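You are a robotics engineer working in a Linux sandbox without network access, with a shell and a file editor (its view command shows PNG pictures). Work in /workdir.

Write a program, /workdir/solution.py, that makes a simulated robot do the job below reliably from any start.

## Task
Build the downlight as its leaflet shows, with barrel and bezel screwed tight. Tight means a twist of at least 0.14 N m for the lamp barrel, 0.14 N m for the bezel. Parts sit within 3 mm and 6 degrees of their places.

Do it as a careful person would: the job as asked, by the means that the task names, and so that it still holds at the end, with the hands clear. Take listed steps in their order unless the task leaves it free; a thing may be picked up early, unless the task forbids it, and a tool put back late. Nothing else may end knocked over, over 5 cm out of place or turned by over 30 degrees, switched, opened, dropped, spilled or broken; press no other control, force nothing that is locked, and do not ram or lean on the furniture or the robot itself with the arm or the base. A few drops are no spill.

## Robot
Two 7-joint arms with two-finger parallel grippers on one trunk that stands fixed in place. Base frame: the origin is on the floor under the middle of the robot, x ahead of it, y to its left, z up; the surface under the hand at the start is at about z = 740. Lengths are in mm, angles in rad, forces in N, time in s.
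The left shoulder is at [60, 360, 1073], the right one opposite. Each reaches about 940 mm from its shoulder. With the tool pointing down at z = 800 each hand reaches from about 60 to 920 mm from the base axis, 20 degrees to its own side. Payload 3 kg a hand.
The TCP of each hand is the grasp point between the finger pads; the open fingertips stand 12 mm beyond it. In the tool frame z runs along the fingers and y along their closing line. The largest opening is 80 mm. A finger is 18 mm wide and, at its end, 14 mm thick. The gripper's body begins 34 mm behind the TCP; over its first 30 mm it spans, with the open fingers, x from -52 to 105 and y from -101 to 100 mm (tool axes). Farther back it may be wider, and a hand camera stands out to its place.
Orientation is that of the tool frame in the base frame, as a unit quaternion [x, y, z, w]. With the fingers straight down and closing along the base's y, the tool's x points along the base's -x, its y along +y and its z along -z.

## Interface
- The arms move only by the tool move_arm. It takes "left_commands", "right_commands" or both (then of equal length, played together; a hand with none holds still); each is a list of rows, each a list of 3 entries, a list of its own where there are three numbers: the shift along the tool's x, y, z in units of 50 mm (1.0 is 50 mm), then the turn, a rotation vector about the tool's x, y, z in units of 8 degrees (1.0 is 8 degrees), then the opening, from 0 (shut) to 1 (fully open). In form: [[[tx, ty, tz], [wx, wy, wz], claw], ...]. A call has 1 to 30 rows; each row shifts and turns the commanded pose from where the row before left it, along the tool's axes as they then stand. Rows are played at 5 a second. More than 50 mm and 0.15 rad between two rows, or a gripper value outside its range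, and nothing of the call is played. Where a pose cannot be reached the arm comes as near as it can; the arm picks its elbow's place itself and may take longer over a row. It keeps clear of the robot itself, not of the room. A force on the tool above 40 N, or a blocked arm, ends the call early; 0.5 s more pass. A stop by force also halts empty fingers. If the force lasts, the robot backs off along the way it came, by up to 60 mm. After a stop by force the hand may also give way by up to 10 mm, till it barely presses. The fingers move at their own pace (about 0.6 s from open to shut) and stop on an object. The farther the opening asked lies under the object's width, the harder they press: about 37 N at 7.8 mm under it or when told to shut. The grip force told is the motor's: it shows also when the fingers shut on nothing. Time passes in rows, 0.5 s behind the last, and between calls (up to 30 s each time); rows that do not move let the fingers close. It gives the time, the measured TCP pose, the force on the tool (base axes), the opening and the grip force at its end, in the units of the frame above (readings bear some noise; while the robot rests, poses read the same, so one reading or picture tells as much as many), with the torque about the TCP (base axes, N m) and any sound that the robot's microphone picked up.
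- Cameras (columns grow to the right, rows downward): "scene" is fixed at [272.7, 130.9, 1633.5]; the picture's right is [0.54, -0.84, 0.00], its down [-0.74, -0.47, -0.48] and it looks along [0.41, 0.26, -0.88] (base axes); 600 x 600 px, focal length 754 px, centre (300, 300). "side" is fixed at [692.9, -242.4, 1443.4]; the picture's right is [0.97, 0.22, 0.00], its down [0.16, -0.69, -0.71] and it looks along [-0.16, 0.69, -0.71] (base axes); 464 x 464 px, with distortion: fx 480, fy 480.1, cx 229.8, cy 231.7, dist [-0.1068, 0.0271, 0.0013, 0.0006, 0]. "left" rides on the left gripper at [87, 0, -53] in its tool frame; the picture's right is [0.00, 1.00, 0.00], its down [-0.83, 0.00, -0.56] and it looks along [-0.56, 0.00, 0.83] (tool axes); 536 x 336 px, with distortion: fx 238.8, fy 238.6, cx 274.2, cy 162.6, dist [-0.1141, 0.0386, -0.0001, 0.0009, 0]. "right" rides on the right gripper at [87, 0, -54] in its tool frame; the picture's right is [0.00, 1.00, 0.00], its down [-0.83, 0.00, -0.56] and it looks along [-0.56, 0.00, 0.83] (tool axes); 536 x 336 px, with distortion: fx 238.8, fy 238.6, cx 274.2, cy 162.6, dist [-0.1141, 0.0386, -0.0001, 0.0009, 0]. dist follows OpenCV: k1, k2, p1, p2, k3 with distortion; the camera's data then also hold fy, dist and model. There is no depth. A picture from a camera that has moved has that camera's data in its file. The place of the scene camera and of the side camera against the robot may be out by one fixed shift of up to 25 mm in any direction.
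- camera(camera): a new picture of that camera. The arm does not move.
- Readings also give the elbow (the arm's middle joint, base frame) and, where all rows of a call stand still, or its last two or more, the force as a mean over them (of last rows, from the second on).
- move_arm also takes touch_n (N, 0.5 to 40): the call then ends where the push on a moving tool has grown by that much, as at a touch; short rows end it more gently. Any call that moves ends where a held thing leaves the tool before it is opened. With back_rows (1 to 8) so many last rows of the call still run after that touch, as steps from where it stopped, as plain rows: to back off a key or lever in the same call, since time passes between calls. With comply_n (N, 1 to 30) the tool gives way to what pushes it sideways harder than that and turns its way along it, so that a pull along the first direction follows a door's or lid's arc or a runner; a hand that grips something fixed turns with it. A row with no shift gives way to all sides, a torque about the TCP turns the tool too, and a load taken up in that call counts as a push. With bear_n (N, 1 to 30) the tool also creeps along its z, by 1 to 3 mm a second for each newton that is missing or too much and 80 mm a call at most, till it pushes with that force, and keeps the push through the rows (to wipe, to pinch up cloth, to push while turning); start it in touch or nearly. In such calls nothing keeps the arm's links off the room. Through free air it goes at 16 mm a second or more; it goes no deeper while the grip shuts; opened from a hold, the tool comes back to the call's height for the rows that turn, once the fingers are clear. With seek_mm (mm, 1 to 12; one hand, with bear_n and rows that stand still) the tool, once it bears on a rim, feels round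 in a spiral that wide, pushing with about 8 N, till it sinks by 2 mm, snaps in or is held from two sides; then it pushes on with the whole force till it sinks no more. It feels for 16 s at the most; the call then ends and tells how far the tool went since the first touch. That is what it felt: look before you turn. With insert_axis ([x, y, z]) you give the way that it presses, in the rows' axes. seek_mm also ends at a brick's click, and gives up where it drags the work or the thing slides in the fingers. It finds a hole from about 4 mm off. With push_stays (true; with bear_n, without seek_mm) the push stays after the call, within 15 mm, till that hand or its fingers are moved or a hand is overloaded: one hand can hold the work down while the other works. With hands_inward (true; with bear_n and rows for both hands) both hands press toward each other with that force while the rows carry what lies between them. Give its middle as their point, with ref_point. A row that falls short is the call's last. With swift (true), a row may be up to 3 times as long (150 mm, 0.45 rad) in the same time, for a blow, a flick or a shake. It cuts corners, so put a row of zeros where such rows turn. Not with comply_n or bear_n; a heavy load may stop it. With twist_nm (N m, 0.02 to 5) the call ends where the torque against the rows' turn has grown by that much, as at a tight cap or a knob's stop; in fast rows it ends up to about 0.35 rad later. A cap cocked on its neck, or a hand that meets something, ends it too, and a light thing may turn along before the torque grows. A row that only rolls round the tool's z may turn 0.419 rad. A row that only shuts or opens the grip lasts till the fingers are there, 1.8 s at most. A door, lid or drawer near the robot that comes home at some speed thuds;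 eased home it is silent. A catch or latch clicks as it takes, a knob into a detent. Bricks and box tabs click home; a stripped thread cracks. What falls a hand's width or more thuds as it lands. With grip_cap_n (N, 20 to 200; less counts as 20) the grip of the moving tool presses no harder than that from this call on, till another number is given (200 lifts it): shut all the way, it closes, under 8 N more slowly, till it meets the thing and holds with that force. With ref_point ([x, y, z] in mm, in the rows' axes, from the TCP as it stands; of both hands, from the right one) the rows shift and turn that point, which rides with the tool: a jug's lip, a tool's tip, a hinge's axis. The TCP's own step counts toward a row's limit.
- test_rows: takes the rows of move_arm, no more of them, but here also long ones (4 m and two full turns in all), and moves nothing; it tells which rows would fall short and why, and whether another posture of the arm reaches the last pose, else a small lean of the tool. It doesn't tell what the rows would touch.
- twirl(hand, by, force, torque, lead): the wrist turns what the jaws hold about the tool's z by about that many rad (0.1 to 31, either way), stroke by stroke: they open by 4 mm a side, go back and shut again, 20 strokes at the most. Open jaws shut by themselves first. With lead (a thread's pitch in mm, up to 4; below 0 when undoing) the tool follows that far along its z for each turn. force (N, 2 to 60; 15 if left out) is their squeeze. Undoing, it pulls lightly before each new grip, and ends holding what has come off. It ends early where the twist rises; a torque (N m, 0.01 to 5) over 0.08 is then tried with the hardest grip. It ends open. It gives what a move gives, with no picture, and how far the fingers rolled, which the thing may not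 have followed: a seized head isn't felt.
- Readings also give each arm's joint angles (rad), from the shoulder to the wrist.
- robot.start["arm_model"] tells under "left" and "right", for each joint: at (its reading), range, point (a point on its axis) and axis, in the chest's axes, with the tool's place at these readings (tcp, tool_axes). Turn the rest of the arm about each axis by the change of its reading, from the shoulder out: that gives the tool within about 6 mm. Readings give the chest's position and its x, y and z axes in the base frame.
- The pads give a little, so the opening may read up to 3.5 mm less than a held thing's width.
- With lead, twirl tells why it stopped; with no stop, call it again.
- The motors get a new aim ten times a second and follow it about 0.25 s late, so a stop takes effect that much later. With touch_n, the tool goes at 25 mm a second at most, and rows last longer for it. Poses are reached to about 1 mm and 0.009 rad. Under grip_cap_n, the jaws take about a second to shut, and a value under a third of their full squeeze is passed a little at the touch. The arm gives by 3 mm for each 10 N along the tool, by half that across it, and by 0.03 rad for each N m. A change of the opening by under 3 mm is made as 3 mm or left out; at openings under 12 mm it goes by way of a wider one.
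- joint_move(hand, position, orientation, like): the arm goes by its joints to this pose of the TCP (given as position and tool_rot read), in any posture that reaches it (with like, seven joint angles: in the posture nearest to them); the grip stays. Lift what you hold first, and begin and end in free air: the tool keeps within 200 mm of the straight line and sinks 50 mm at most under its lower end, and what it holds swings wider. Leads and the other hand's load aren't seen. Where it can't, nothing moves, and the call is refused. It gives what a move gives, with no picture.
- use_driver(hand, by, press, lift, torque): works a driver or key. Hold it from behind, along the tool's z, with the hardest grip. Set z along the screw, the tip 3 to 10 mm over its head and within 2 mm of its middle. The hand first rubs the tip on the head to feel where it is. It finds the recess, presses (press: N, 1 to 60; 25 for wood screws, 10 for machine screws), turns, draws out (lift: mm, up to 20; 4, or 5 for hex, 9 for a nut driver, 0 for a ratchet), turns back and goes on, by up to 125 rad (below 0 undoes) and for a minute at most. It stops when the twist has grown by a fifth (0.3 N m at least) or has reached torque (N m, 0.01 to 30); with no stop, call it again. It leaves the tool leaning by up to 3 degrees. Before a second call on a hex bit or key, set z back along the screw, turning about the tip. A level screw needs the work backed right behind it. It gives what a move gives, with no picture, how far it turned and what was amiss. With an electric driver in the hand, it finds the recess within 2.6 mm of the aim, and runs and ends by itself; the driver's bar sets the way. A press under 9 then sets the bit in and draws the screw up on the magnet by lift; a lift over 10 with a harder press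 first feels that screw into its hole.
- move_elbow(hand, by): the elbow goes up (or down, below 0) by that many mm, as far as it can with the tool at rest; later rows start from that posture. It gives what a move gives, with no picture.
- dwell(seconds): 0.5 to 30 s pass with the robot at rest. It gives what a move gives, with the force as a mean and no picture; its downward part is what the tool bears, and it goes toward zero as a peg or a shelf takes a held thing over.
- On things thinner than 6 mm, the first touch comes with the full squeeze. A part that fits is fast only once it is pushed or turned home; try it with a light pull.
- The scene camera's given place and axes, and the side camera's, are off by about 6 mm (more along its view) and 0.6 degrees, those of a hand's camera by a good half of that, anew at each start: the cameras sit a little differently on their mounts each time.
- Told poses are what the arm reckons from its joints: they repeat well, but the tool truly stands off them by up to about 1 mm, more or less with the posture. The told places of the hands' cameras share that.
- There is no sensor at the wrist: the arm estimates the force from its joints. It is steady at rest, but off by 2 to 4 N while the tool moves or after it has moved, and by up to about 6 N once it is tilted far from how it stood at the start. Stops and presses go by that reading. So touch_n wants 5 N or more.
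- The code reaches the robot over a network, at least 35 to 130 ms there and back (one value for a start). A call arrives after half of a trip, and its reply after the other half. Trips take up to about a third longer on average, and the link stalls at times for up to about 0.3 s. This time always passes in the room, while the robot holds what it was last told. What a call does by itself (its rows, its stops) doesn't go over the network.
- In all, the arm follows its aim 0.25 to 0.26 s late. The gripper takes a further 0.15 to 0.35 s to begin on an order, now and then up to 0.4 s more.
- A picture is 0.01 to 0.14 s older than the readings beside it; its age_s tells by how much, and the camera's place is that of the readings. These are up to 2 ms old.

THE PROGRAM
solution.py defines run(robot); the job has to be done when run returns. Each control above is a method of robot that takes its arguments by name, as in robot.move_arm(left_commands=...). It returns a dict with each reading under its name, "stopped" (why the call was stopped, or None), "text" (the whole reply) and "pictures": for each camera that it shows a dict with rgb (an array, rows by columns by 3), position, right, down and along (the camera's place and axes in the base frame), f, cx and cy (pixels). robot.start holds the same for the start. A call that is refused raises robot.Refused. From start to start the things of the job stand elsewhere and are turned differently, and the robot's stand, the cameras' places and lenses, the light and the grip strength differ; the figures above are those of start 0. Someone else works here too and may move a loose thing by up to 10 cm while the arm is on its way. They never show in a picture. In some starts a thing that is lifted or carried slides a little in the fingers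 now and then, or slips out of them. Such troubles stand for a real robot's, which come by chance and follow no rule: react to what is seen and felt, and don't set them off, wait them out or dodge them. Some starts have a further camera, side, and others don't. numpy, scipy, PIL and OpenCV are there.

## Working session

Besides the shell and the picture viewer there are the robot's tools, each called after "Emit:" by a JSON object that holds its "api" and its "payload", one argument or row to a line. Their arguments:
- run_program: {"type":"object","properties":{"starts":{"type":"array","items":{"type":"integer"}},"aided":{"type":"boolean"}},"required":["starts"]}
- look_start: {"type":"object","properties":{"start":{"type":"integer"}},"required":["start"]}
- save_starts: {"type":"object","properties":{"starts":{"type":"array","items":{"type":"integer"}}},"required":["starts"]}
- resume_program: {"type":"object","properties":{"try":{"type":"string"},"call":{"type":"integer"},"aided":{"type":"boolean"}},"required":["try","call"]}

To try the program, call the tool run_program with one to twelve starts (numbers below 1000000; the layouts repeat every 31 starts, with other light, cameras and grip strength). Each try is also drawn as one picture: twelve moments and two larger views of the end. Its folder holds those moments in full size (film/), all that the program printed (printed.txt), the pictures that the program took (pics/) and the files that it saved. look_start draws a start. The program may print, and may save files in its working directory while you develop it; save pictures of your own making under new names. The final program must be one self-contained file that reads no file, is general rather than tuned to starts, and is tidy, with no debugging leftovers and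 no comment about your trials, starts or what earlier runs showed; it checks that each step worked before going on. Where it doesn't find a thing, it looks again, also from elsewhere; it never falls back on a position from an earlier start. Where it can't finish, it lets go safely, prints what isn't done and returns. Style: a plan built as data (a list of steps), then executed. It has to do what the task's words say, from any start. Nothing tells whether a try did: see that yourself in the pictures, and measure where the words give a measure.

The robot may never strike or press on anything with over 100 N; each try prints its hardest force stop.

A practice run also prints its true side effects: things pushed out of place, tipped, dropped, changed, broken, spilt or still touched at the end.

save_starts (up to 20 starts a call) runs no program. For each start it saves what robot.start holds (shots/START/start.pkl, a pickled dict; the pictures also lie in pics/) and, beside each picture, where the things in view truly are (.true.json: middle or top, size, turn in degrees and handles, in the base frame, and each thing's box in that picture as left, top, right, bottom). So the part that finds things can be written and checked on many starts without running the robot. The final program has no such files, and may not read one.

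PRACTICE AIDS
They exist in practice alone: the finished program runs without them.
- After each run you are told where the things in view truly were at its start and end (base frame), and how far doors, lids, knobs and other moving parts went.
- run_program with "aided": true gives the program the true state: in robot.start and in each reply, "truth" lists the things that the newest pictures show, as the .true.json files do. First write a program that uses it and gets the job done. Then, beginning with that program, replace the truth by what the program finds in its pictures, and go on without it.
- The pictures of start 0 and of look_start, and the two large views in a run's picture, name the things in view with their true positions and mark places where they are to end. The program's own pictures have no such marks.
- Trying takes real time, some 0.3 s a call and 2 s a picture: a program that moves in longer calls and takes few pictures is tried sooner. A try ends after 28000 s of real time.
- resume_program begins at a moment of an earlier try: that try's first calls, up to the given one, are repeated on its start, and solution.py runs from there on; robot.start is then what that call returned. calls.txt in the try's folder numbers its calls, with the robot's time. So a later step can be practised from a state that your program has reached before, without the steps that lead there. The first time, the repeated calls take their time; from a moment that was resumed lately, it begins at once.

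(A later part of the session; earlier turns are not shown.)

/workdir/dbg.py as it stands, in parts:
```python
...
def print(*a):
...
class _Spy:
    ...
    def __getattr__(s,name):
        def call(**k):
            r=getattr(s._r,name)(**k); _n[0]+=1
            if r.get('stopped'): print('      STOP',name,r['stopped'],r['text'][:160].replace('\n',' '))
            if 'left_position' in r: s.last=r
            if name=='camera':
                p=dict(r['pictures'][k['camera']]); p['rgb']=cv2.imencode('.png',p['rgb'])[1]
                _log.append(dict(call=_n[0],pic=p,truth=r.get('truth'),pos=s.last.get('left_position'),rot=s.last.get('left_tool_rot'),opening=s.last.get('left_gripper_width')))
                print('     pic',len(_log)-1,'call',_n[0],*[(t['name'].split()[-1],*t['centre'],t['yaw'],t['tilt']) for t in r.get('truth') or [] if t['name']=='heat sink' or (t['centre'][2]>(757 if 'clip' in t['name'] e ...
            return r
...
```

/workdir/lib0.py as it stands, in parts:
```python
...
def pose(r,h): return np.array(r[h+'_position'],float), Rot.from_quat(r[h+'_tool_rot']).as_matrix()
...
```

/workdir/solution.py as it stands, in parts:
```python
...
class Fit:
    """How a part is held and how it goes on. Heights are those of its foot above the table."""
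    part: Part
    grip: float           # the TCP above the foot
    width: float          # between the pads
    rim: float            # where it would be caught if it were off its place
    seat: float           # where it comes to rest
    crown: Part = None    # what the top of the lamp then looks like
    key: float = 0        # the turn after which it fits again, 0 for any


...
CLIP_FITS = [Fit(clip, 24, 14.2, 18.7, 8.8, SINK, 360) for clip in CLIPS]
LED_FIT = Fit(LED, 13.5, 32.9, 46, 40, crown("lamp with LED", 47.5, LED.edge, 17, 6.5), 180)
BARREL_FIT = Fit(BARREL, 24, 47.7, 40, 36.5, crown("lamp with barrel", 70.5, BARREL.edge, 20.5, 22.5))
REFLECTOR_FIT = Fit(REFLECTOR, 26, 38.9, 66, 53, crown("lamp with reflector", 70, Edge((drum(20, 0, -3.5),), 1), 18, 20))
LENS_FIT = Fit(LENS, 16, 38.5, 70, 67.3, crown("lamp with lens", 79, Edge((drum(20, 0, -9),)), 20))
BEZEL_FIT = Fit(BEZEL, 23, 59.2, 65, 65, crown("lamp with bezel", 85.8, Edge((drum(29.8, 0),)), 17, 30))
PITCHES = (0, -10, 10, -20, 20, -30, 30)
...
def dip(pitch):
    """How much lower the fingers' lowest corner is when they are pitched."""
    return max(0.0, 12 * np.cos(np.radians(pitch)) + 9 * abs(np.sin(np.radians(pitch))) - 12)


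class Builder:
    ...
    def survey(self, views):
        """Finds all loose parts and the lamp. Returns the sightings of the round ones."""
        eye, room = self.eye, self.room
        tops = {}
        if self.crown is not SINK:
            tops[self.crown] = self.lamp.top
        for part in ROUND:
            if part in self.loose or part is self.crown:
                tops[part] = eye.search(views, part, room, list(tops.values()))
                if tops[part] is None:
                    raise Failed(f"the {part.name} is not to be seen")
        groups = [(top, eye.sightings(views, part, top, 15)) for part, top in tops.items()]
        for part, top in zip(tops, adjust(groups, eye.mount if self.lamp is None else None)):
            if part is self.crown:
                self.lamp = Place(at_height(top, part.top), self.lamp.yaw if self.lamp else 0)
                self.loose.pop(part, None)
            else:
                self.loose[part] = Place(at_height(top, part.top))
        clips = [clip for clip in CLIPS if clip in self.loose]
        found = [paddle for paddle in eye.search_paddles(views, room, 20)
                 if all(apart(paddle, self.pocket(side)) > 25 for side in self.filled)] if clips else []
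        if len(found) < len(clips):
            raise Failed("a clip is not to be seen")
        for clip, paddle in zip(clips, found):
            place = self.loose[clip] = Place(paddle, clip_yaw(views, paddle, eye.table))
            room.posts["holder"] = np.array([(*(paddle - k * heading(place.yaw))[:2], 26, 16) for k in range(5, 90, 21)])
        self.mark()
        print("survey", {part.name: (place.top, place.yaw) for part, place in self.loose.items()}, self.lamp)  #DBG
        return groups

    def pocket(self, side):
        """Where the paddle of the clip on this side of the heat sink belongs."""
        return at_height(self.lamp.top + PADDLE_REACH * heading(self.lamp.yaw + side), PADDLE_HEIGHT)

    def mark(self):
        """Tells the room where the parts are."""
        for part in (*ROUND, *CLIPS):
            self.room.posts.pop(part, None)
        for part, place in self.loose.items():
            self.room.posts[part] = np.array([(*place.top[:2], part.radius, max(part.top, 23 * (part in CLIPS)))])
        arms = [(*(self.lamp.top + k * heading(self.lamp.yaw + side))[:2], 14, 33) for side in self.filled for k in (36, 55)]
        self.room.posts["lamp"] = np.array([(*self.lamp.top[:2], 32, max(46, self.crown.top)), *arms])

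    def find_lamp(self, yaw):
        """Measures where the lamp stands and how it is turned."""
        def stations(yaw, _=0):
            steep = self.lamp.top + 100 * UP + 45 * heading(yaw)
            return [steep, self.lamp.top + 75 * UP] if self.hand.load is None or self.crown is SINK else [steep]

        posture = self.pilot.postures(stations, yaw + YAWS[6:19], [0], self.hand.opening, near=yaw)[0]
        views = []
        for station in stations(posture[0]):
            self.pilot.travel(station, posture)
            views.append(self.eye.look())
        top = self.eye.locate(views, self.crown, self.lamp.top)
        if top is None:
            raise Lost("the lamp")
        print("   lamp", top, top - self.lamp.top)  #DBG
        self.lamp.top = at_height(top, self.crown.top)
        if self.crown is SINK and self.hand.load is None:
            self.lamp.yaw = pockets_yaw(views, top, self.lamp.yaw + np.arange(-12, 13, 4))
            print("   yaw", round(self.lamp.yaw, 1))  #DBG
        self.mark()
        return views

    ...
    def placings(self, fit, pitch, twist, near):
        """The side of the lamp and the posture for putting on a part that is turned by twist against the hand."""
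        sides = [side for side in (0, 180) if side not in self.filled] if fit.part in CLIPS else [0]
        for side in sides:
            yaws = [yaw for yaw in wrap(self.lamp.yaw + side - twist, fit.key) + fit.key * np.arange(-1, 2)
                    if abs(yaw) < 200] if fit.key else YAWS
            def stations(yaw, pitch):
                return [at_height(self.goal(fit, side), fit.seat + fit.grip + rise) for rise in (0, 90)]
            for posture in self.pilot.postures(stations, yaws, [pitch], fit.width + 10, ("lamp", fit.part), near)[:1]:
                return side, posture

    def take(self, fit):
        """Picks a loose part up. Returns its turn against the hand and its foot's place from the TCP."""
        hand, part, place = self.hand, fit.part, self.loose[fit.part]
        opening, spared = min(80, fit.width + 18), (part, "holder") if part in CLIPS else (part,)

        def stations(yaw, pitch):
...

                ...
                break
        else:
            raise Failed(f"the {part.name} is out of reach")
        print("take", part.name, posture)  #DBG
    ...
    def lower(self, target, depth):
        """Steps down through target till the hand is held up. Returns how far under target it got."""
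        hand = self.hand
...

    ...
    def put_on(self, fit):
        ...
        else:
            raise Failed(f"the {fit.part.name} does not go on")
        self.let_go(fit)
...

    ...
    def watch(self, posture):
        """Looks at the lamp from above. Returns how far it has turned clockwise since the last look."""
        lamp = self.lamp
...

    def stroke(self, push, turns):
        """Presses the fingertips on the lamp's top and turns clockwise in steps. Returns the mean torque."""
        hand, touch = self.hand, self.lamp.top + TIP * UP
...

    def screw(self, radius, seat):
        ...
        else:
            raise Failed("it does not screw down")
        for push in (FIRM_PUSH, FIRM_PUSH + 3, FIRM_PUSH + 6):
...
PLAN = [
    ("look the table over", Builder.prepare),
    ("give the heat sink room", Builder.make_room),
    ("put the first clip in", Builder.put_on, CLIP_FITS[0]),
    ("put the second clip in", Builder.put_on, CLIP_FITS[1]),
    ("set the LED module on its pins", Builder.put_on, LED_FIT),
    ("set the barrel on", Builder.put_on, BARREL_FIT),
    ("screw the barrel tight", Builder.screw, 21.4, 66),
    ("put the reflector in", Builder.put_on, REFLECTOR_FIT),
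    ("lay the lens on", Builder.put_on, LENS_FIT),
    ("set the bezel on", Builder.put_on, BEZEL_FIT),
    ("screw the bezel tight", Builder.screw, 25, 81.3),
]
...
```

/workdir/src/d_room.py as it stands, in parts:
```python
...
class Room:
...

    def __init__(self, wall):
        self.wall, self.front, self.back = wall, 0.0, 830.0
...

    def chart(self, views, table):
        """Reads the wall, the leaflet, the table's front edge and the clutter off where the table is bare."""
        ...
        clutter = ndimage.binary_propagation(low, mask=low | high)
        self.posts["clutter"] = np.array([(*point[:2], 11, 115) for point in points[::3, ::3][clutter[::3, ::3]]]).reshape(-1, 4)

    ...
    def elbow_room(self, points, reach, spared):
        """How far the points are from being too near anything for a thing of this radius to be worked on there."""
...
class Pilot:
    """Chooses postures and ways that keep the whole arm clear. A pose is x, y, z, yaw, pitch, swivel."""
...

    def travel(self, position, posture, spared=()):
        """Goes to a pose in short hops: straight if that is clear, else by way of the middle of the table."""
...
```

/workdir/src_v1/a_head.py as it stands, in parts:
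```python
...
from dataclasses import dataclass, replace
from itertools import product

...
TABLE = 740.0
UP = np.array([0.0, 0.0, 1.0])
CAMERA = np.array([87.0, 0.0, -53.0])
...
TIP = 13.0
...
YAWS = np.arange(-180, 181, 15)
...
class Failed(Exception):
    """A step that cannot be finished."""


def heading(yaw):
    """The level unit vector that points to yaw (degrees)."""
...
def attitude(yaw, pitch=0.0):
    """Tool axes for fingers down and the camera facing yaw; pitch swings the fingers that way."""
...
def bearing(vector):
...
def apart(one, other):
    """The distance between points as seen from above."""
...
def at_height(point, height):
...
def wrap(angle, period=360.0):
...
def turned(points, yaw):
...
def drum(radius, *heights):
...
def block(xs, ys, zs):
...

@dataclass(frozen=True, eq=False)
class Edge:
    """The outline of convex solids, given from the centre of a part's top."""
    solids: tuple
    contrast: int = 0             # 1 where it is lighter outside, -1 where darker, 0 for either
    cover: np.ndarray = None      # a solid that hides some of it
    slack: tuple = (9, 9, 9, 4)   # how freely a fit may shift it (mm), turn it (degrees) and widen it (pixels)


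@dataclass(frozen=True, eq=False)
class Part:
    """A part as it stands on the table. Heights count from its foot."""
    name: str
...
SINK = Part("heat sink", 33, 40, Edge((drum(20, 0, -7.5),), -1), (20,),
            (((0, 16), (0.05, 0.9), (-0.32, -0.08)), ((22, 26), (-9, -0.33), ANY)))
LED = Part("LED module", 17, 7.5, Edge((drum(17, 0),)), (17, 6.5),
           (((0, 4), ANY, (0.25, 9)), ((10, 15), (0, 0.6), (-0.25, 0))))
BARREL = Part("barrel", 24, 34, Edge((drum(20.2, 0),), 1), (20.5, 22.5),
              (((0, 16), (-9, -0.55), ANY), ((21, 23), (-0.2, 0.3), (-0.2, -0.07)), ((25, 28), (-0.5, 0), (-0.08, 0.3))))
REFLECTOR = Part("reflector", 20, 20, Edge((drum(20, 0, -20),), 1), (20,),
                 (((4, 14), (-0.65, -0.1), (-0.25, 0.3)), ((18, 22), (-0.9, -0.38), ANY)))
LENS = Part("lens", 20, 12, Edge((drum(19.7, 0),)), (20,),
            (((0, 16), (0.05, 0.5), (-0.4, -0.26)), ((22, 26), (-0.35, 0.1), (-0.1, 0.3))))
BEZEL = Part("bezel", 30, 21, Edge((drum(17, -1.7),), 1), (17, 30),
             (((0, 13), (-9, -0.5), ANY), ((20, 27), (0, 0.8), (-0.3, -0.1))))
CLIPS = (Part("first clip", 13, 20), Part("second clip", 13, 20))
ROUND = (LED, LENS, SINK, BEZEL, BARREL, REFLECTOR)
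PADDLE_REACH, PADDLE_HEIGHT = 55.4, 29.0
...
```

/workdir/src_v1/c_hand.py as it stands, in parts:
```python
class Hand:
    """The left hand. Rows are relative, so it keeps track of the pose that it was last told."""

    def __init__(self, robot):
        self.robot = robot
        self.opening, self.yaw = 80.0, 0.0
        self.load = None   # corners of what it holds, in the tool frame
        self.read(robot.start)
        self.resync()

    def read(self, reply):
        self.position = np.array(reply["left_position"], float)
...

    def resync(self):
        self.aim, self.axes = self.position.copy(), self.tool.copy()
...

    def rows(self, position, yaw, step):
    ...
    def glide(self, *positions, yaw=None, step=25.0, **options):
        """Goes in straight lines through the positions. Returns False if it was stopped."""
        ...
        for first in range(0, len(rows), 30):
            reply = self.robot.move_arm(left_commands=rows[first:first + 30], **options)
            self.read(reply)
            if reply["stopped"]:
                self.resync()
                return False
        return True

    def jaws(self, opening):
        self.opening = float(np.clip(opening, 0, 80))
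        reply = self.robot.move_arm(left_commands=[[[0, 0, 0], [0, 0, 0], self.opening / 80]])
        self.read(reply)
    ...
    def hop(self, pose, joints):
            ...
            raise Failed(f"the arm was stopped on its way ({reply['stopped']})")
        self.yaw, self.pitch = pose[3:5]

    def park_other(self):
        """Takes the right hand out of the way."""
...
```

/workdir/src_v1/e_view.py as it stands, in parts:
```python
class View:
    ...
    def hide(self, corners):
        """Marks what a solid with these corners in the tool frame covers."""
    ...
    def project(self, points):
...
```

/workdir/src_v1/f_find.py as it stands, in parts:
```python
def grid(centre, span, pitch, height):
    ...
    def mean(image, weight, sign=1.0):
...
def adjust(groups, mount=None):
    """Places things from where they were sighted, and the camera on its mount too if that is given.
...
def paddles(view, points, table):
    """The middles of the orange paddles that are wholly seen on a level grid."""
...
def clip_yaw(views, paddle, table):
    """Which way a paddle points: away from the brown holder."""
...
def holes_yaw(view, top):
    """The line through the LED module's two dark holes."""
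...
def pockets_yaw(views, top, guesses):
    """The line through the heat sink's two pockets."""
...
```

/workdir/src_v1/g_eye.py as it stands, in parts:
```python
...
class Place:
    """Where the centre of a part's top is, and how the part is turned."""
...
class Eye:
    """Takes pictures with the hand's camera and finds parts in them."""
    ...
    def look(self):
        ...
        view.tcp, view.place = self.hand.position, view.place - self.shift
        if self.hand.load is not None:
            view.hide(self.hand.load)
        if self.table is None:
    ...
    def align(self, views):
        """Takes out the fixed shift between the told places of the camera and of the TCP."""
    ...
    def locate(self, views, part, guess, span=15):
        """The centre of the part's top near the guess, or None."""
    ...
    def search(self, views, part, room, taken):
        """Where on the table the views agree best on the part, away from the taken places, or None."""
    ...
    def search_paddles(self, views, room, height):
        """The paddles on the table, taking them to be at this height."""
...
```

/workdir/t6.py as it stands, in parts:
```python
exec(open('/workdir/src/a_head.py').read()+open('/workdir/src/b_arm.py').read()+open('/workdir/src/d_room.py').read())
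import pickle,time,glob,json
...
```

```bash
cd /workdir && python3 - <<'E'
def sub(p,old,new,cnt=1):
    s=open(p).read(); assert old in s,(p,old); open(p,'w').write(s.replace(old,new,cnt))
def between(p,a,b,new):
    s=open(p).read(); i=s.index(a); j=s.index(b,i) if b else len(s); open(p,'w').write(s[:i]+new+s[j:])
sub('src/d_room.py','11, 115)','11, 100)')
sub('src/a_head.py','''    """A step that cannot be finished."""
''','''    """A step cannot be finished."""


class Lost(Exception):
    """Something is not where it was thought to be: the table has to be looked over again."""
''')
p='src/c_hand.py'
between(p,'    def __init__','    def read','''    def __init__(self, robot):
        self.robot = robot
        self.opening, self.yaw = 80.0, 0.0
        self.hold = None
        self.read(robot.start)
        self.resync()

''')
sub(p,'''    def resync(self):''','''    def went_through(self, reply):
        """Takes in the reply to a move and tells whether it ran to its end."""
        self.read(reply)
        if reply["stopped"]:
            self.resync()
        if self.hold and (self.width < self.hold.width - 4 or "left the tool" in str(reply["stopped"])):
            name, self.hold = self.hold.part.name, None
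            raise Lost(f"the {name} slips out of the fingers")
        return not reply["stopped"]

    def resync(self):''')
between(p,'            reply = self.robot.move_arm(left_commands=rows[first','        return True','''            if not self.went_through(self.robot.move_arm(left_commands=rows[first:first + 30], **options)):
                return False
''')
between(p,'        reply = self.robot.move_arm(left_commands=[[[0, 0, 0]','    def hop','''        self.went_through(self.robot.move_arm(left_commands=[[[0, 0, 0], [0, 0, 0], self.opening / 80]]))

''')
between(p,'        self.read(reply)\n        self.yaw = pose[3]','        self.yaw, self.pitch = pose','''        if not self.went_through(reply):
            raise Failed(f"the arm was stopped on its way ({reply['stopped']})")
        self.resync()
''')
sub(p,'class Hand:','''@dataclass
class Hold:
    """How a part sits in the hand."""
    part: Part
    width: float
    twist: float          # its yaw less that of the hand
    pitch: float          # the hand's pitch at which it is level
    offset: np.ndarray    # its foot from the TCP: forward, sideways, up
    corners: np.ndarray   # round it, in the tool frame


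class Hand:''')
p='src/g_eye.py'
sub(p,'''        if self.hand.load is not None:
            view.hide(self.hand.load)''','''        if self.hand.hold:
            view.hide(self.hand.hold.corners)''')
E
cat > src/h_job.py <<'E'


# ---------------------------------------------------------------- where things are


class Scout:
    """Keeps track of the loose parts and of the lamp, which is the heat sink with all that is on it."""

    def __init__(self, hand):
        self.hand, self.pilot, self.eye = hand, Pilot(hand), Eye(hand)
        self.room = self.pilot.room
        self.places = {}                         # of the parts on the table
        self.to_fit = [*CLIPS, *(part for part in ROUND if part is not SINK)]
        self.lamp, self.crown = Place(np.zeros(3)), SINK
        self.filled = []                         # the sides of the heat sink that have their clip
        self.views, self.groups = [], []         # of the last survey
        self.calibrated = False

    def explore(self):
        """Finds the bounds of the table and everything on it."""
        self.hand.park_other()
        views = []
        for station, pitch in (([602, 300, 1047], -34), ([680, 300, 1047], -12)):
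            self.pilot.travel(station, [0, pitch, -0.5])
            views.append(self.eye.look())
        self.room.chart(views, self.eye.table)
        views += self.overview(CORNERS)
        self.room.chart(views, self.eye.table)
        self.survey(views)
        self.room.chart(self.views, self.eye.table)
        print("room", self.room.wall, self.room.back, self.room.front)  #DBG

    def overview(self, spots):
        views = []
        for back, wall, yaw in spots:
            def station(yaw, pitch):
                return [[self.room.back - back, self.room.wall - wall, TABLE + 300] - attitude(yaw, pitch) @ CAMERA]

            for posture in self.pilot.postures(station, [yaw, yaw / 2, 0], [-25], 80, near=yaw)[:1]:
                self.pilot.travel(*station(*posture[:2]), posture)
                views.append(self.eye.look())
        return views

    def survey(self, views=()):
        """Finds the lamp and all loose parts, looking again from elsewhere if one is missing."""
        views = list(views) or self.overview(CORNERS)
        try:
            self.pick_out(views)
        except Lost as trouble:
            print("   again:", trouble)  #DBG
            self.pick_out(views + self.overview(SIDES))

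    def pick_out(self, views):
        eye, room, held = self.eye, self.room, self.hand.hold and self.hand.hold.part
        ends = eye.search_paddles(views, room, PADDLE_HEIGHT) if self.filled else []
        tops = {}
        if len(self.filled) == 2:
            if len(ends) < 2:
                raise Lost("the lamp is not to be seen")
            self.lamp.top = at_height(min(combinations(ends, 2), key=lambda two: abs(apart(*two) - 2 * PADDLE_REACH)), 0) if False else at_height(np.mean(min(combinations(ends, 2), key=lambda two: abs(apart(*two) - 2 * PADDLE_REACH)), 0), self.crown.top)
        taken = [self.lamp.top] if len(self.filled) == 2 else []
        for part in ROUND:
            if part is not held and (part in self.to_fit or part is SINK and not taken):
                tops[part] = eye.search(views, part, room, [*taken, *tops.values()])
                if tops[part] is None:
                    raise Lost(f"the {part.name} is not to be seen")
        self.views, self.groups = views, [(top, eye.sightings(views, part, top, 15)) for part, top in tops.items()]
        adjusted = adjust(self.groups, None if self.calibrated else eye.mount) if tops else []
        self.places = {part: Place(at_height(top, part.top)) for part, top in zip(tops, adjusted)}
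        if SINK in tops:
            self.lamp.top = self.places.pop(SINK).top
        self.follow_paddles(ends, 12)
        clips = [clip for clip in CLIPS if clip in self.to_fit and clip is not held]
        found = [paddle for paddle in eye.search_paddles(views, room, CLIPS[0].top)
                 if all(apart(paddle, self.pocket(side)) > 25 for side in self.filled)] if clips else []
        if len(found) < len(clips):
            raise Lost("a clip is not to be seen")
        for clip, paddle in zip(clips, found):
            place = self.places[clip] = Place(paddle, clip_yaw(views, paddle, eye.table))
            room.posts["holder"] = np.array([(*(paddle - k * heading(place.yaw))[:2], 26, 16) for k in range(5, 90, 21)])
        self.mark()
        print("survey", {part.name: (place.top, place.yaw) for part, place in self.places.items()}, self.lamp)  #DBG

    def follow_paddles(self, ends, slack):
        """Takes the lamp's yaw from the paddles that belong to it. Returns how far it has turned clockwise."""
        lamp = self.lamp
        ends = [end for end in ends if abs(apart(end, lamp.top) - PADDLE_REACH) < slack]
        if not ends:
            return 0.0
        period = 360 / len(self.filled)
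        turn = np.mean([wrap(lamp.yaw + self.filled[0] - bearing(end - lamp.top) - 60, period) + 60 for end in ends])
        lamp.yaw -= turn
        return turn

    def calibrate(self):
        """Looks at one part from three sides to learn how the camera sits on the hand."""
        def stations(yaw, _):
            return [top + 90 * UP + 40 * heading(yaw), top + 60 * UP]

        choices = []
        for part in (SINK, LED, LENS, BEZEL):
            top = self.places.get(part, self.lamp).top
            postures = [posture for yaw in (-95, 0, 95)
                        for posture in self.pilot.postures(stations, yaw + YAWS[9:16], [0, -15], 80, near=yaw)[:1]]
            choices.append((part, top, postures))
            if len(postures) == 3:
                break
        part, top, postures = max(choices, key=lambda choice: len(choice[2]))
        views = []
        for posture in postures:
            for station in stations(*posture[:2]):
                self.pilot.travel(station, posture)
                views.append(self.eye.look())
        self.eye.align(self.views + views)
        sightings = self.eye.sightings(views, part, top, 15)
        top = adjust([(top, 3 * sightings), *self.groups], self.eye.mount)[0]
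        print("mount", part.name, self.eye.mount, self.eye.shift, len(views), np.array([np.linalg.norm(view.project(top) - pixel) for view, pixel in sightings]))  #DBG
        if sum(np.linalg.norm(view.project(top) - pixel) < 1.5 for view, pixel in sightings) < 4:
            raise Lost(f"the {part.name} is not where it was")
        self.calibrated = True
        self.pick_out(self.views)

    def pocket(self, side):
        """Where the paddle of the clip on this side of the heat sink belongs."""
        return at_height(self.lamp.top + PADDLE_REACH * heading(self.lamp.yaw + side), PADDLE_HEIGHT)

    def mark(self):
        """Tells the room where the parts are."""
        for part in (*ROUND, *CLIPS):
            self.room.posts.pop(part, None)
        for part, place in self.places.items():
            self.room.posts[part] = np.array([(*place.top[:2], part.radius, max(part.top, 23 * (part in CLIPS)))])
        arms = [(*(self.lamp.top + k * heading(self.lamp.yaw + side))[:2], 14, 33) for side in self.filled for k in (36, 55)]
        self.room.posts["lamp"] = np.array([(*self.lamp.top[:2], 32, max(46, self.crown.top)), *arms])

    def find_lamp(self, yaw):
        """Measures where the lamp stands and how it is turned."""
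        hand, lamp = self.hand, self.lamp

        def stations(yaw, _=0):
            steep = lamp.top + 100 * UP + 45 * heading(yaw)
            return [steep] if hand.hold and self.crown is not SINK else [steep, lamp.top + 75 * UP]

        posture = self.pilot.best(stations, yaw + YAWS[6:19], [0, 15], hand.opening, near=yaw)
        views = []
        for station in stations(posture[0]):
            self.pilot.travel(station, posture)
            views.append(self.eye.look())
        top = self.eye.locate(views, self.crown, lamp.top)
        if top is None:
            raise Lost("the lamp is not where it was")
        print("   lamp", top, top - lamp.top)  #DBG
        lamp.top = at_height(top, self.crown.top)
        if self.crown is SINK and not hand.hold:
            lamp.yaw = pockets_yaw(views, top, lamp.yaw + np.arange(-12, 13, 4) if self.filled else range(0, 180, 4))
            print("   yaw", round(lamp.yaw, 1))  #DBG
        self.mark()
        return views

    def across(self):
        """The hand's yaw, near its present one, for looking at the lamp across the line of its pockets."""
        return wrap(self.lamp.yaw + 90 - self.hand.yaw / 2, 180) + self.hand.yaw / 2

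    def watch(self, posture):
        """Looks at the lamp from above. Returns how far it has turned clockwise since the last look."""
        lamp = self.lamp
        self.pilot.travel(lamp.top + 85 * UP + 30 * heading(posture[0]), posture, ("lamp",))
        view = self.eye.look()
        top = self.eye.locate([view], self.crown, lamp.top)
        if top is None:
            raise Lost("the lamp is not where it was")
        print("   moved", top - lamp.top)  #DBG
        lamp.top = at_height(top, self.crown.top)
        turn = self.follow_paddles(paddles(view, grid(top, 85, 0.5, PADDLE_HEIGHT), self.eye.table), 6)
        print("   turned", round(turn, 1))  #DBG
        return turn


# ---------------------------------------------------------------- the job

@dataclass(frozen=True)
class Fit:
    """How a part is held and how it goes on. Heights are those of its foot above the table."""
    part: Part
    grip: float           # the TCP above the foot
    width: float          # between the pads
    rim: float            # where it would be caught if it were off its place
    seat: float           # where it comes to rest
    crown: Part = None    # what the top of the lamp then looks like
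    key: float = 0        # the turn after which it fits again, 0 for any


def crown(name, top, edge, *rims):
    return Part(name, 32, top, edge, rims)


SINK_FIT = Fit(SINK, 45.5, 39, 0, 0, SINK, 180)
CLIP_FITS = [Fit(clip, 24, 14.2, 18.7, 8.8, SINK, 360) for clip in CLIPS]
LED_FIT = Fit(LED, 13.5, 32.9, 46, 40, crown("lamp with LED", 47.5, LED.edge, 17, 6.5), 180)
BARREL_FIT = Fit(BARREL, 24, 47.7, 40, 36.5, crown("lamp with barrel", 70.5, BARREL.edge, 20.5, 22.5))
REFLECTOR_FIT = Fit(REFLECTOR, 26, 38.9, 66, 53, crown("lamp with reflector", 70, Edge((drum(20, 0, -3.5),), 1), 18, 20))
LENS_FIT = Fit(LENS, 16, 38.5, 70, 67.3, crown("lamp with lens", 79, Edge((drum(20, 0, -9),)), 20))
BEZEL_FIT = Fit(BEZEL, 23, 59.2, 65, 65, crown("lamp with bezel", 85.8, Edge((drum(29.8, 0),)), 17, 30))
PITCHES = (0, -10, 10, -20, 20, -30, 30)
CORNERS = ((120, 170, -60), (120, 400, 60), (310, 400, 60), (310, 170, -60))
SIDES = ((200, 150, -90), (210, 290, 0), (200, 480, 90))
# Where to try next when a part is caught: mm forward, mm sideways.
FEEL = 0.9 * block(range(-3, 4), range(-2, 3), [0])
LIGHT_PUSH, FIRM_PUSH, TIGHT = 11, 25, 0.18
TRIES = 5


def dip(pitch):
    """How much lower the fingers' lowest corner is when they are pitched."""
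    return max(0.0, 12 * np.cos(np.radians(pitch)) + 9 * abs(np.sin(np.radians(pitch))) - 12)


class Builder(Scout):
    def __init__(self, robot):
        super().__init__(Hand(robot))
        self.creep = np.zeros(3)
        self.blocked = []   # yaws at which the hand met something on its way down to the part in question

    def persist(self, action, arguments):
        """Does a step, looking the table over and starting anew whenever something is lost."""
        for attempt in range(TRIES):
            try:
                if attempt:
                    self.rise()
                    self.survey()
                return action(self, *arguments)
            except Lost as trouble:
                reason = trouble
                print("LOST", trouble)  #DBG
        raise Failed(reason)

    def rise(self):
        hand = self.hand
        hand.glide(at_height(hand.aim, max(hand.aim[2] - TABLE, 150)))
        if not hand.hold:
            hand.jaws(80)

    # ------------------------------------------------------------ picking up and putting on

    def goal(self, fit, side):
        return self.pocket(side) if fit.part in CLIPS else self.lamp.top

    def placings(self, fit, pitch, twist, near):
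        """The side of the lamp and the posture for putting on a part that is turned by twist against the hand."""
        sides = [side for side in (0, 180) if side not in self.filled] if fit.part in CLIPS else [0]
        for side in sides:
            yaws = [yaw for yaw in wrap(self.lamp.yaw + side - twist, fit.key) + fit.key * np.arange(-1, 2)
                    if abs(yaw) < 200] if fit.key else YAWS

            def stations(yaw, pitch):
                return [at_height(self.goal(fit, side), fit.seat + fit.grip + rise) for rise in (0, 90)]

            for posture in self.pilot.postures(stations, yaws, [pitch], fit.width + 10, ("lamp", fit.part), near)[:1]:
                return side, posture

    def take(self, fit, place):
        """Picks a loose part up."""
        hand, part = self.hand, fit.part
        opening, spared = min(80, fit.width + 18), (part, "holder") if part in CLIPS else (part,)

        def stations(yaw, pitch):
            return [place.top + (rise + 1.7 * max(pitch, 0)) * UP for rise in (105, 45)] + [at_height(place.top, fit.grip + dip(pitch))]

        yaws = wrap(place.yaw, 180) + np.array([-180, 0, 180]) if part in CLIPS else YAWS
        yaws = [yaw for yaw in yaws if all(abs(wrap(yaw - other)) > 40 for other in self.blocked)]
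        for posture in self.pilot.postures(stations, yaws, PITCHES, opening, spared):
            if self.placings(fit, posture[1], place.yaw - posture[0], 0):
                break
        else:
            raise Failed(f"the {part.name} is out of reach")
        print("take", part.name, posture)  #DBG
        hand.jaws(opening)
        self.pilot.travel(stations(*posture[:2])[0], posture)
        views = []
        for k, span in enumerate((15, 5)):
            if k:
                hand.glide(stations(*posture[:2])[k])
            views.append(self.eye.look())
            top = self.eye.locate(views[-1:], part, place.top, span)
            if top is None:
                raise Lost(f"the {part.name} is not where it was")
            print("   seen", turned(top - place.top, -hand.yaw))  #DBG
            place.top = at_height(top, part.top)
        if part is SINK:
            place.yaw = pockets_yaw(views, top, range(0, 180, 4))
        if part is LED:
            place.yaw = holes_yaw(views[1], top)
        if part in CLIPS:
            place.yaw = clip_yaw(views, top, self.eye.table)
        yaw = hand.yaw + (wrap(place.yaw - hand.yaw, 180) if part in CLIPS else 0)
        hand.glide(hand.aim * [0, 0, 1] + place.top * [1, 1, 0], yaw=yaw)
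        if not hand.glide(stations(*posture[:2])[2] - (hand.position - hand.aim), touch_n=10):
            self.blocked.append(hand.yaw)
            raise Lost(f"something is in the way to the {part.name}")
        hand.jaws(0)
        print("   grip", hand.position - at_height(place.top, 0), hand.width)  #DBG
        if abs(hand.width - fit.width) > 2.5:
            hand.jaws(opening)
            raise Lost(f"the {part.name} is not between the fingers")
        foot = at_height(place.top, 0) - hand.position
        solid = turned(block((-34, 14), (-11, 11), (3, 26)), place.yaw) if part in CLIPS else drum(part.radius + 2, -2, part.top + 2)
        hand.hold = Hold(part, hand.width, place.yaw - hand.yaw, hand.pitch, turned(foot, -hand.yaw) * [1, 0, 1], (foot + solid) @ hand.tool)
        self.blocked = []
        self.eye.look()  #DBG
        hand.glide(hand.aim + 20 * UP, step=10)
        hand.glide(hand.aim + 100 * UP)
        del self.places[part]
        self.mark()

    def lower(self, target, depth):
        """Steps down through target till the hand is held up. Returns how far under target it got."""
        hand = self.hand
        hand.glide(target + 3 * UP, touch_n=8)
        lag = hand.position - hand.aim
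        for down in np.arange(-1.0, depth + 4.5, 1.2):
            hand.glide(target - down * UP - lag)
            print("      ", round(down, 1), hand.position - target, hand.force)  #DBG
            if hand.position[2] - target[2] + down > 1.2:
                break
        reached = target[2] - hand.position[2]
        hand.glide(hand.position - lag + 0.3 * UP)
        return reached

    def let_go(self):
        hand = self.hand
        width, hand.hold = hand.hold.width, None
        hand.jaws(width + 12)
        hand.glide(hand.aim + 60 * UP)

    def site_margin(self, points, yaw):
        spared = ("lamp", SINK)
        margin = self.room.elbow_room(points, 50, spared + ("holder",))
        for name, posts in self.room.posts.items():
            if name not in spared and len(posts):
                ends = [points + k * heading(yaw) for k in (-PADDLE_REACH, 0, PADDLE_REACH)]
                for end, reach in zip(ends, (28, 40, 28)):
                    margin = np.minimum(margin, (apart(end[:, None], posts) - posts[:, 2] - reach).min(1))
        return margin

    def make_room(self):
        """Moves the heat sink to a free place unless it has one."""
        hand, lamp = self.hand, self.lamp
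        points = grid((self.room.back - 230, self.room.wall - 290), 250, 10, SINK.top).reshape(-1, 3)
        yaws = (90, 60, 120, 30, 150, 0)
        merit = np.array([self.site_margin(points, yaw).clip(None, 20) - abs(yaw - 90) / 20 - apart(points, lamp.top) / 50 for yaw in yaws])
        k, best = np.unravel_index(merit.argmax(), merit.shape)
        enough = min(0, self.site_margin(points[[best]], yaws[k])[0] - 10)
        print("site", [self.site_margin(lamp.top[None], yaw)[0].round() for yaw in yaws], points[best], yaws[k], merit.max())  #DBG
        if not hand.hold and max(self.site_margin(lamp.top[None], yaw)[0] for yaw in yaws) >= enough:
            self.find_lamp(0)
            if self.site_margin(lamp.top[None], lamp.yaw)[0] >= enough:
                return self.find_lamp(self.across())
        self.places[SINK], lamp.top, lamp.yaw = Place(lamp.top, lamp.yaw), points[best], yaws[k]
        self.mark()
        if not hand.hold:
            self.take(SINK_FIT, self.places[SINK])
        hold = hand.hold
        side, posture = self.placings(SINK_FIT, hold.pitch, hold.twist, hand.yaw) or self.placings(replace(SINK_FIT, key=0), hold.pitch, 0, hand.yaw)
        target = at_height(lamp.top, 0) - turned(hold.offset, posture[0])
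        self.pilot.travel(target + 100 * UP, posture, ("lamp",))
        self.eye.look()  #DBG
        hand.glide(target + 25 * UP)
        self.lower(target, 0)
        self.let_go()
        self.find_lamp(self.across())

    def put_on(self, fit):
        hand = self.hand
        if not hand.hold:
            self.take(fit, self.places[fit.part])
        hold = hand.hold
        self.find_lamp(self.placings(fit, hold.pitch, hold.twist, hand.yaw)[1][0])
        side, posture = self.placings(fit, hold.pitch, hold.twist, hand.yaw)
        print("put", fit.part.name, side, posture, hold.offset, self.lamp)  #DBG
        target = at_height(self.goal(fit, side), fit.rim) - turned(hold.offset, posture[0])
        self.pilot.travel(target + 25 * UP, posture, ("lamp", fit.part))
        self.eye.look()  #DBG
        depth = fit.rim - fit.seat
        for forward, sideways, _ in sorted(FEEL, key=lambda step: np.hypot(step[0], step[1] * (2.5 if fit.part in CLIPS else 1.2)))[:19]:
            reached = self.lower(target + turned(np.array([forward, sideways, 0]), hand.yaw), depth)
            print("   feel", round(forward, 1), round(sideways, 1), round(reached, 1), "of", round(depth, 1))  #DBG
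            if -min(2, max(1.3, depth / 2)) < reached - depth < 2.2:
                break
            hand.glide(hand.aim * [1, 1, 0] + (target[2] + 3) * UP)
        else:
            raise Failed(f"the {fit.part.name} does not go on")
        self.eye.look()  #DBG
        self.let_go()
        self.to_fit.remove(fit.part)
        self.crown = fit.crown
        self.lamp.top = at_height(self.lamp.top, fit.crown.top)
        if fit.part in CLIPS:
            self.filled.append(side)
        try:
            views = self.find_lamp(self.across())
        except Lost:
            raise Failed("check after put on")
        for side in self.filled:  #DBG
            found = self.eye.locate(views, CLIPS[0], self.pocket(side), 12)  #DBG
            print("   paddle", side, None if found is None else turned(found - self.pocket(side), -self.lamp.yaw - side))  #DBG

    # ------------------------------------------------------------ screwing

    def stroke(self, push, turns):
        """Presses the fingertips on the lamp's top and turns clockwise in steps. Returns the mean torque."""
        hand, touch = self.hand, self.lamp.top + TIP * UP
        hand.glide(touch + 15 * UP, touch + 3 * UP)
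        lag, rest = hand.position - hand.aim, hand.force[2]
        depth, torques = 0.3 * push, []
        for turn in (0, 0, *turns):
            if not hand.glide(touch - lag + depth * (self.creep - UP), yaw=hand.yaw - turn, step=4):
                break
            print("      ", turn, round(depth, 1), hand.position - touch, hand.force, hand.torque)  #DBG
            pressing = hand.force[2] - rest
            if turn:
                torques.append(hand.torque)
                self.creep -= 0.5 * (hand.position - touch) * [1, 1, 0] / depth
            depth = np.clip(depth + 0.3 * (push - pressing), 2, 18)
        self.crown = replace(self.crown, top=hand.position[2] - TIP - TABLE + 0.3)
        self.lamp.top = at_height(self.lamp.top, self.crown.top)
        hand.glide(hand.position - lag + UP, step=4)
        hand.glide(hand.aim + 30 * UP)
        return np.mean(torques)

    def screw(self, radius, seat):
        hand, lamp = self.hand, self.lamp
        hand.jaws(2 * radius - 14)

        def stations(yaw, _):
            return [lamp.top + TIP * UP, lamp.top + 85 * UP + 30 * heading(yaw)]

        posture = self.pilot.best(stations, YAWS, [0], hand.opening, ("lamp",), 60, (0, 60, 120))
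        print("screw", posture)  #DBG
        self.watch(posture)
        for _ in range(20):
            torque = self.stroke(LIGHT_PUSH, [30] * (4 if self.crown.top > seat + 0.8 else 2))
            print("stroke", round(self.crown.top, 2), round(torque, 2))  #DBG
            if self.watch(posture) > 25 and self.crown.top < seat + 1.5:
                break
        else:
            raise Failed("it does not screw down")
        for push in (FIRM_PUSH, FIRM_PUSH + 3, FIRM_PUSH + 6):
            idle = []
            for _ in range(10):
                hand.glide(hand.aim, yaw=hand.yaw - 5)
                idle.append(hand.torque)
            self.pilot.travel(lamp.top + 40 * UP, posture, ("lamp",))
            twist = self.stroke(push, [5] * 10) - np.mean(idle)
            turn = self.watch(posture)
            print("tighten", push, round(twist, 3), round(np.mean(idle), 3), round(turn), self.crown.top)  #DBG
            if twist > TIGHT:
                break
        self.mark()


PLAN = [
    ("look the table over", Builder.explore),
    ("calibrate the hand's camera", Builder.calibrate),
    ("give the heat sink room", Builder.make_room),
    ("put the first clip in", Builder.put_on, CLIP_FITS[0]),
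    ("put the second clip in", Builder.put_on, CLIP_FITS[1]),
    ("set the LED module on its pins", Builder.put_on, LED_FIT),
    ("set the barrel on", Builder.put_on, BARREL_FIT),
    ("screw the barrel tight", Builder.screw, 21.4, 66),
    ("put the reflector in", Builder.put_on, REFLECTOR_FIT),
    ("lay the lens on", Builder.put_on, LENS_FIT),
    ("set the bezel on", Builder.put_on, BEZEL_FIT),
    ("screw the bezel tight", Builder.screw, 25, 81.3),
]


def run(robot):
    builder = Builder(robot)
    for number, (words, action, *arguments) in enumerate(PLAN):
        print("==", words)  #DBG
        try:
            builder.persist(action, arguments)
        except (Failed, robot.Refused) as trouble:
            print(f"Stopped: {trouble}. Not done: {words}.")
            builder.eye.look()  #DBG
            return
E
python3 - <<'E'
def sub(p,old,new,cnt=1):
    s=open(p).read(); assert old in s,(p,old); open(p,'w').write(s.replace(old,new,cnt))
p='/workdir/src/h_job.py'
s=open(p).read()
i=s.index('            self.lamp.top = at_height(min(combinations'); j=s.index('\n',i)
s=s[:i]+'''            pair = min(combinations(ends, 2), key=lambda two: abs(apart(*two) - 2 * PADDLE_REACH))
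            self.lamp.top = at_height(np.mean(pair, 0), self.crown.top)'''+s[j:]
open(p,'w').write(s)
sub('/workdir/src/a_head.py','import product','import combinations, product')
sub('/workdir/src/d_room.py','    def travel(self','''    def best(self, *wishes, **more):
        postures = self.postures(*wishes, **more)
        if not len(postures):
            raise Failed("there is no room for the hand")
        return postures[0]

    def travel(self''')
E
sed -i "s/(t\['name'\].split()\[-1\],\*t\['centre'\],t\['yaw'\],t\['tilt'\]) for t in r.get('truth') or \[\] if/(t['name'].split()[-1],*map(int,t['centre']),int(t['yaw']),t['tilt']) for t in r.get('truth') or [] if/" dbg.py; ./build.sh dbg.py
```

```text
1202 solution.py
```

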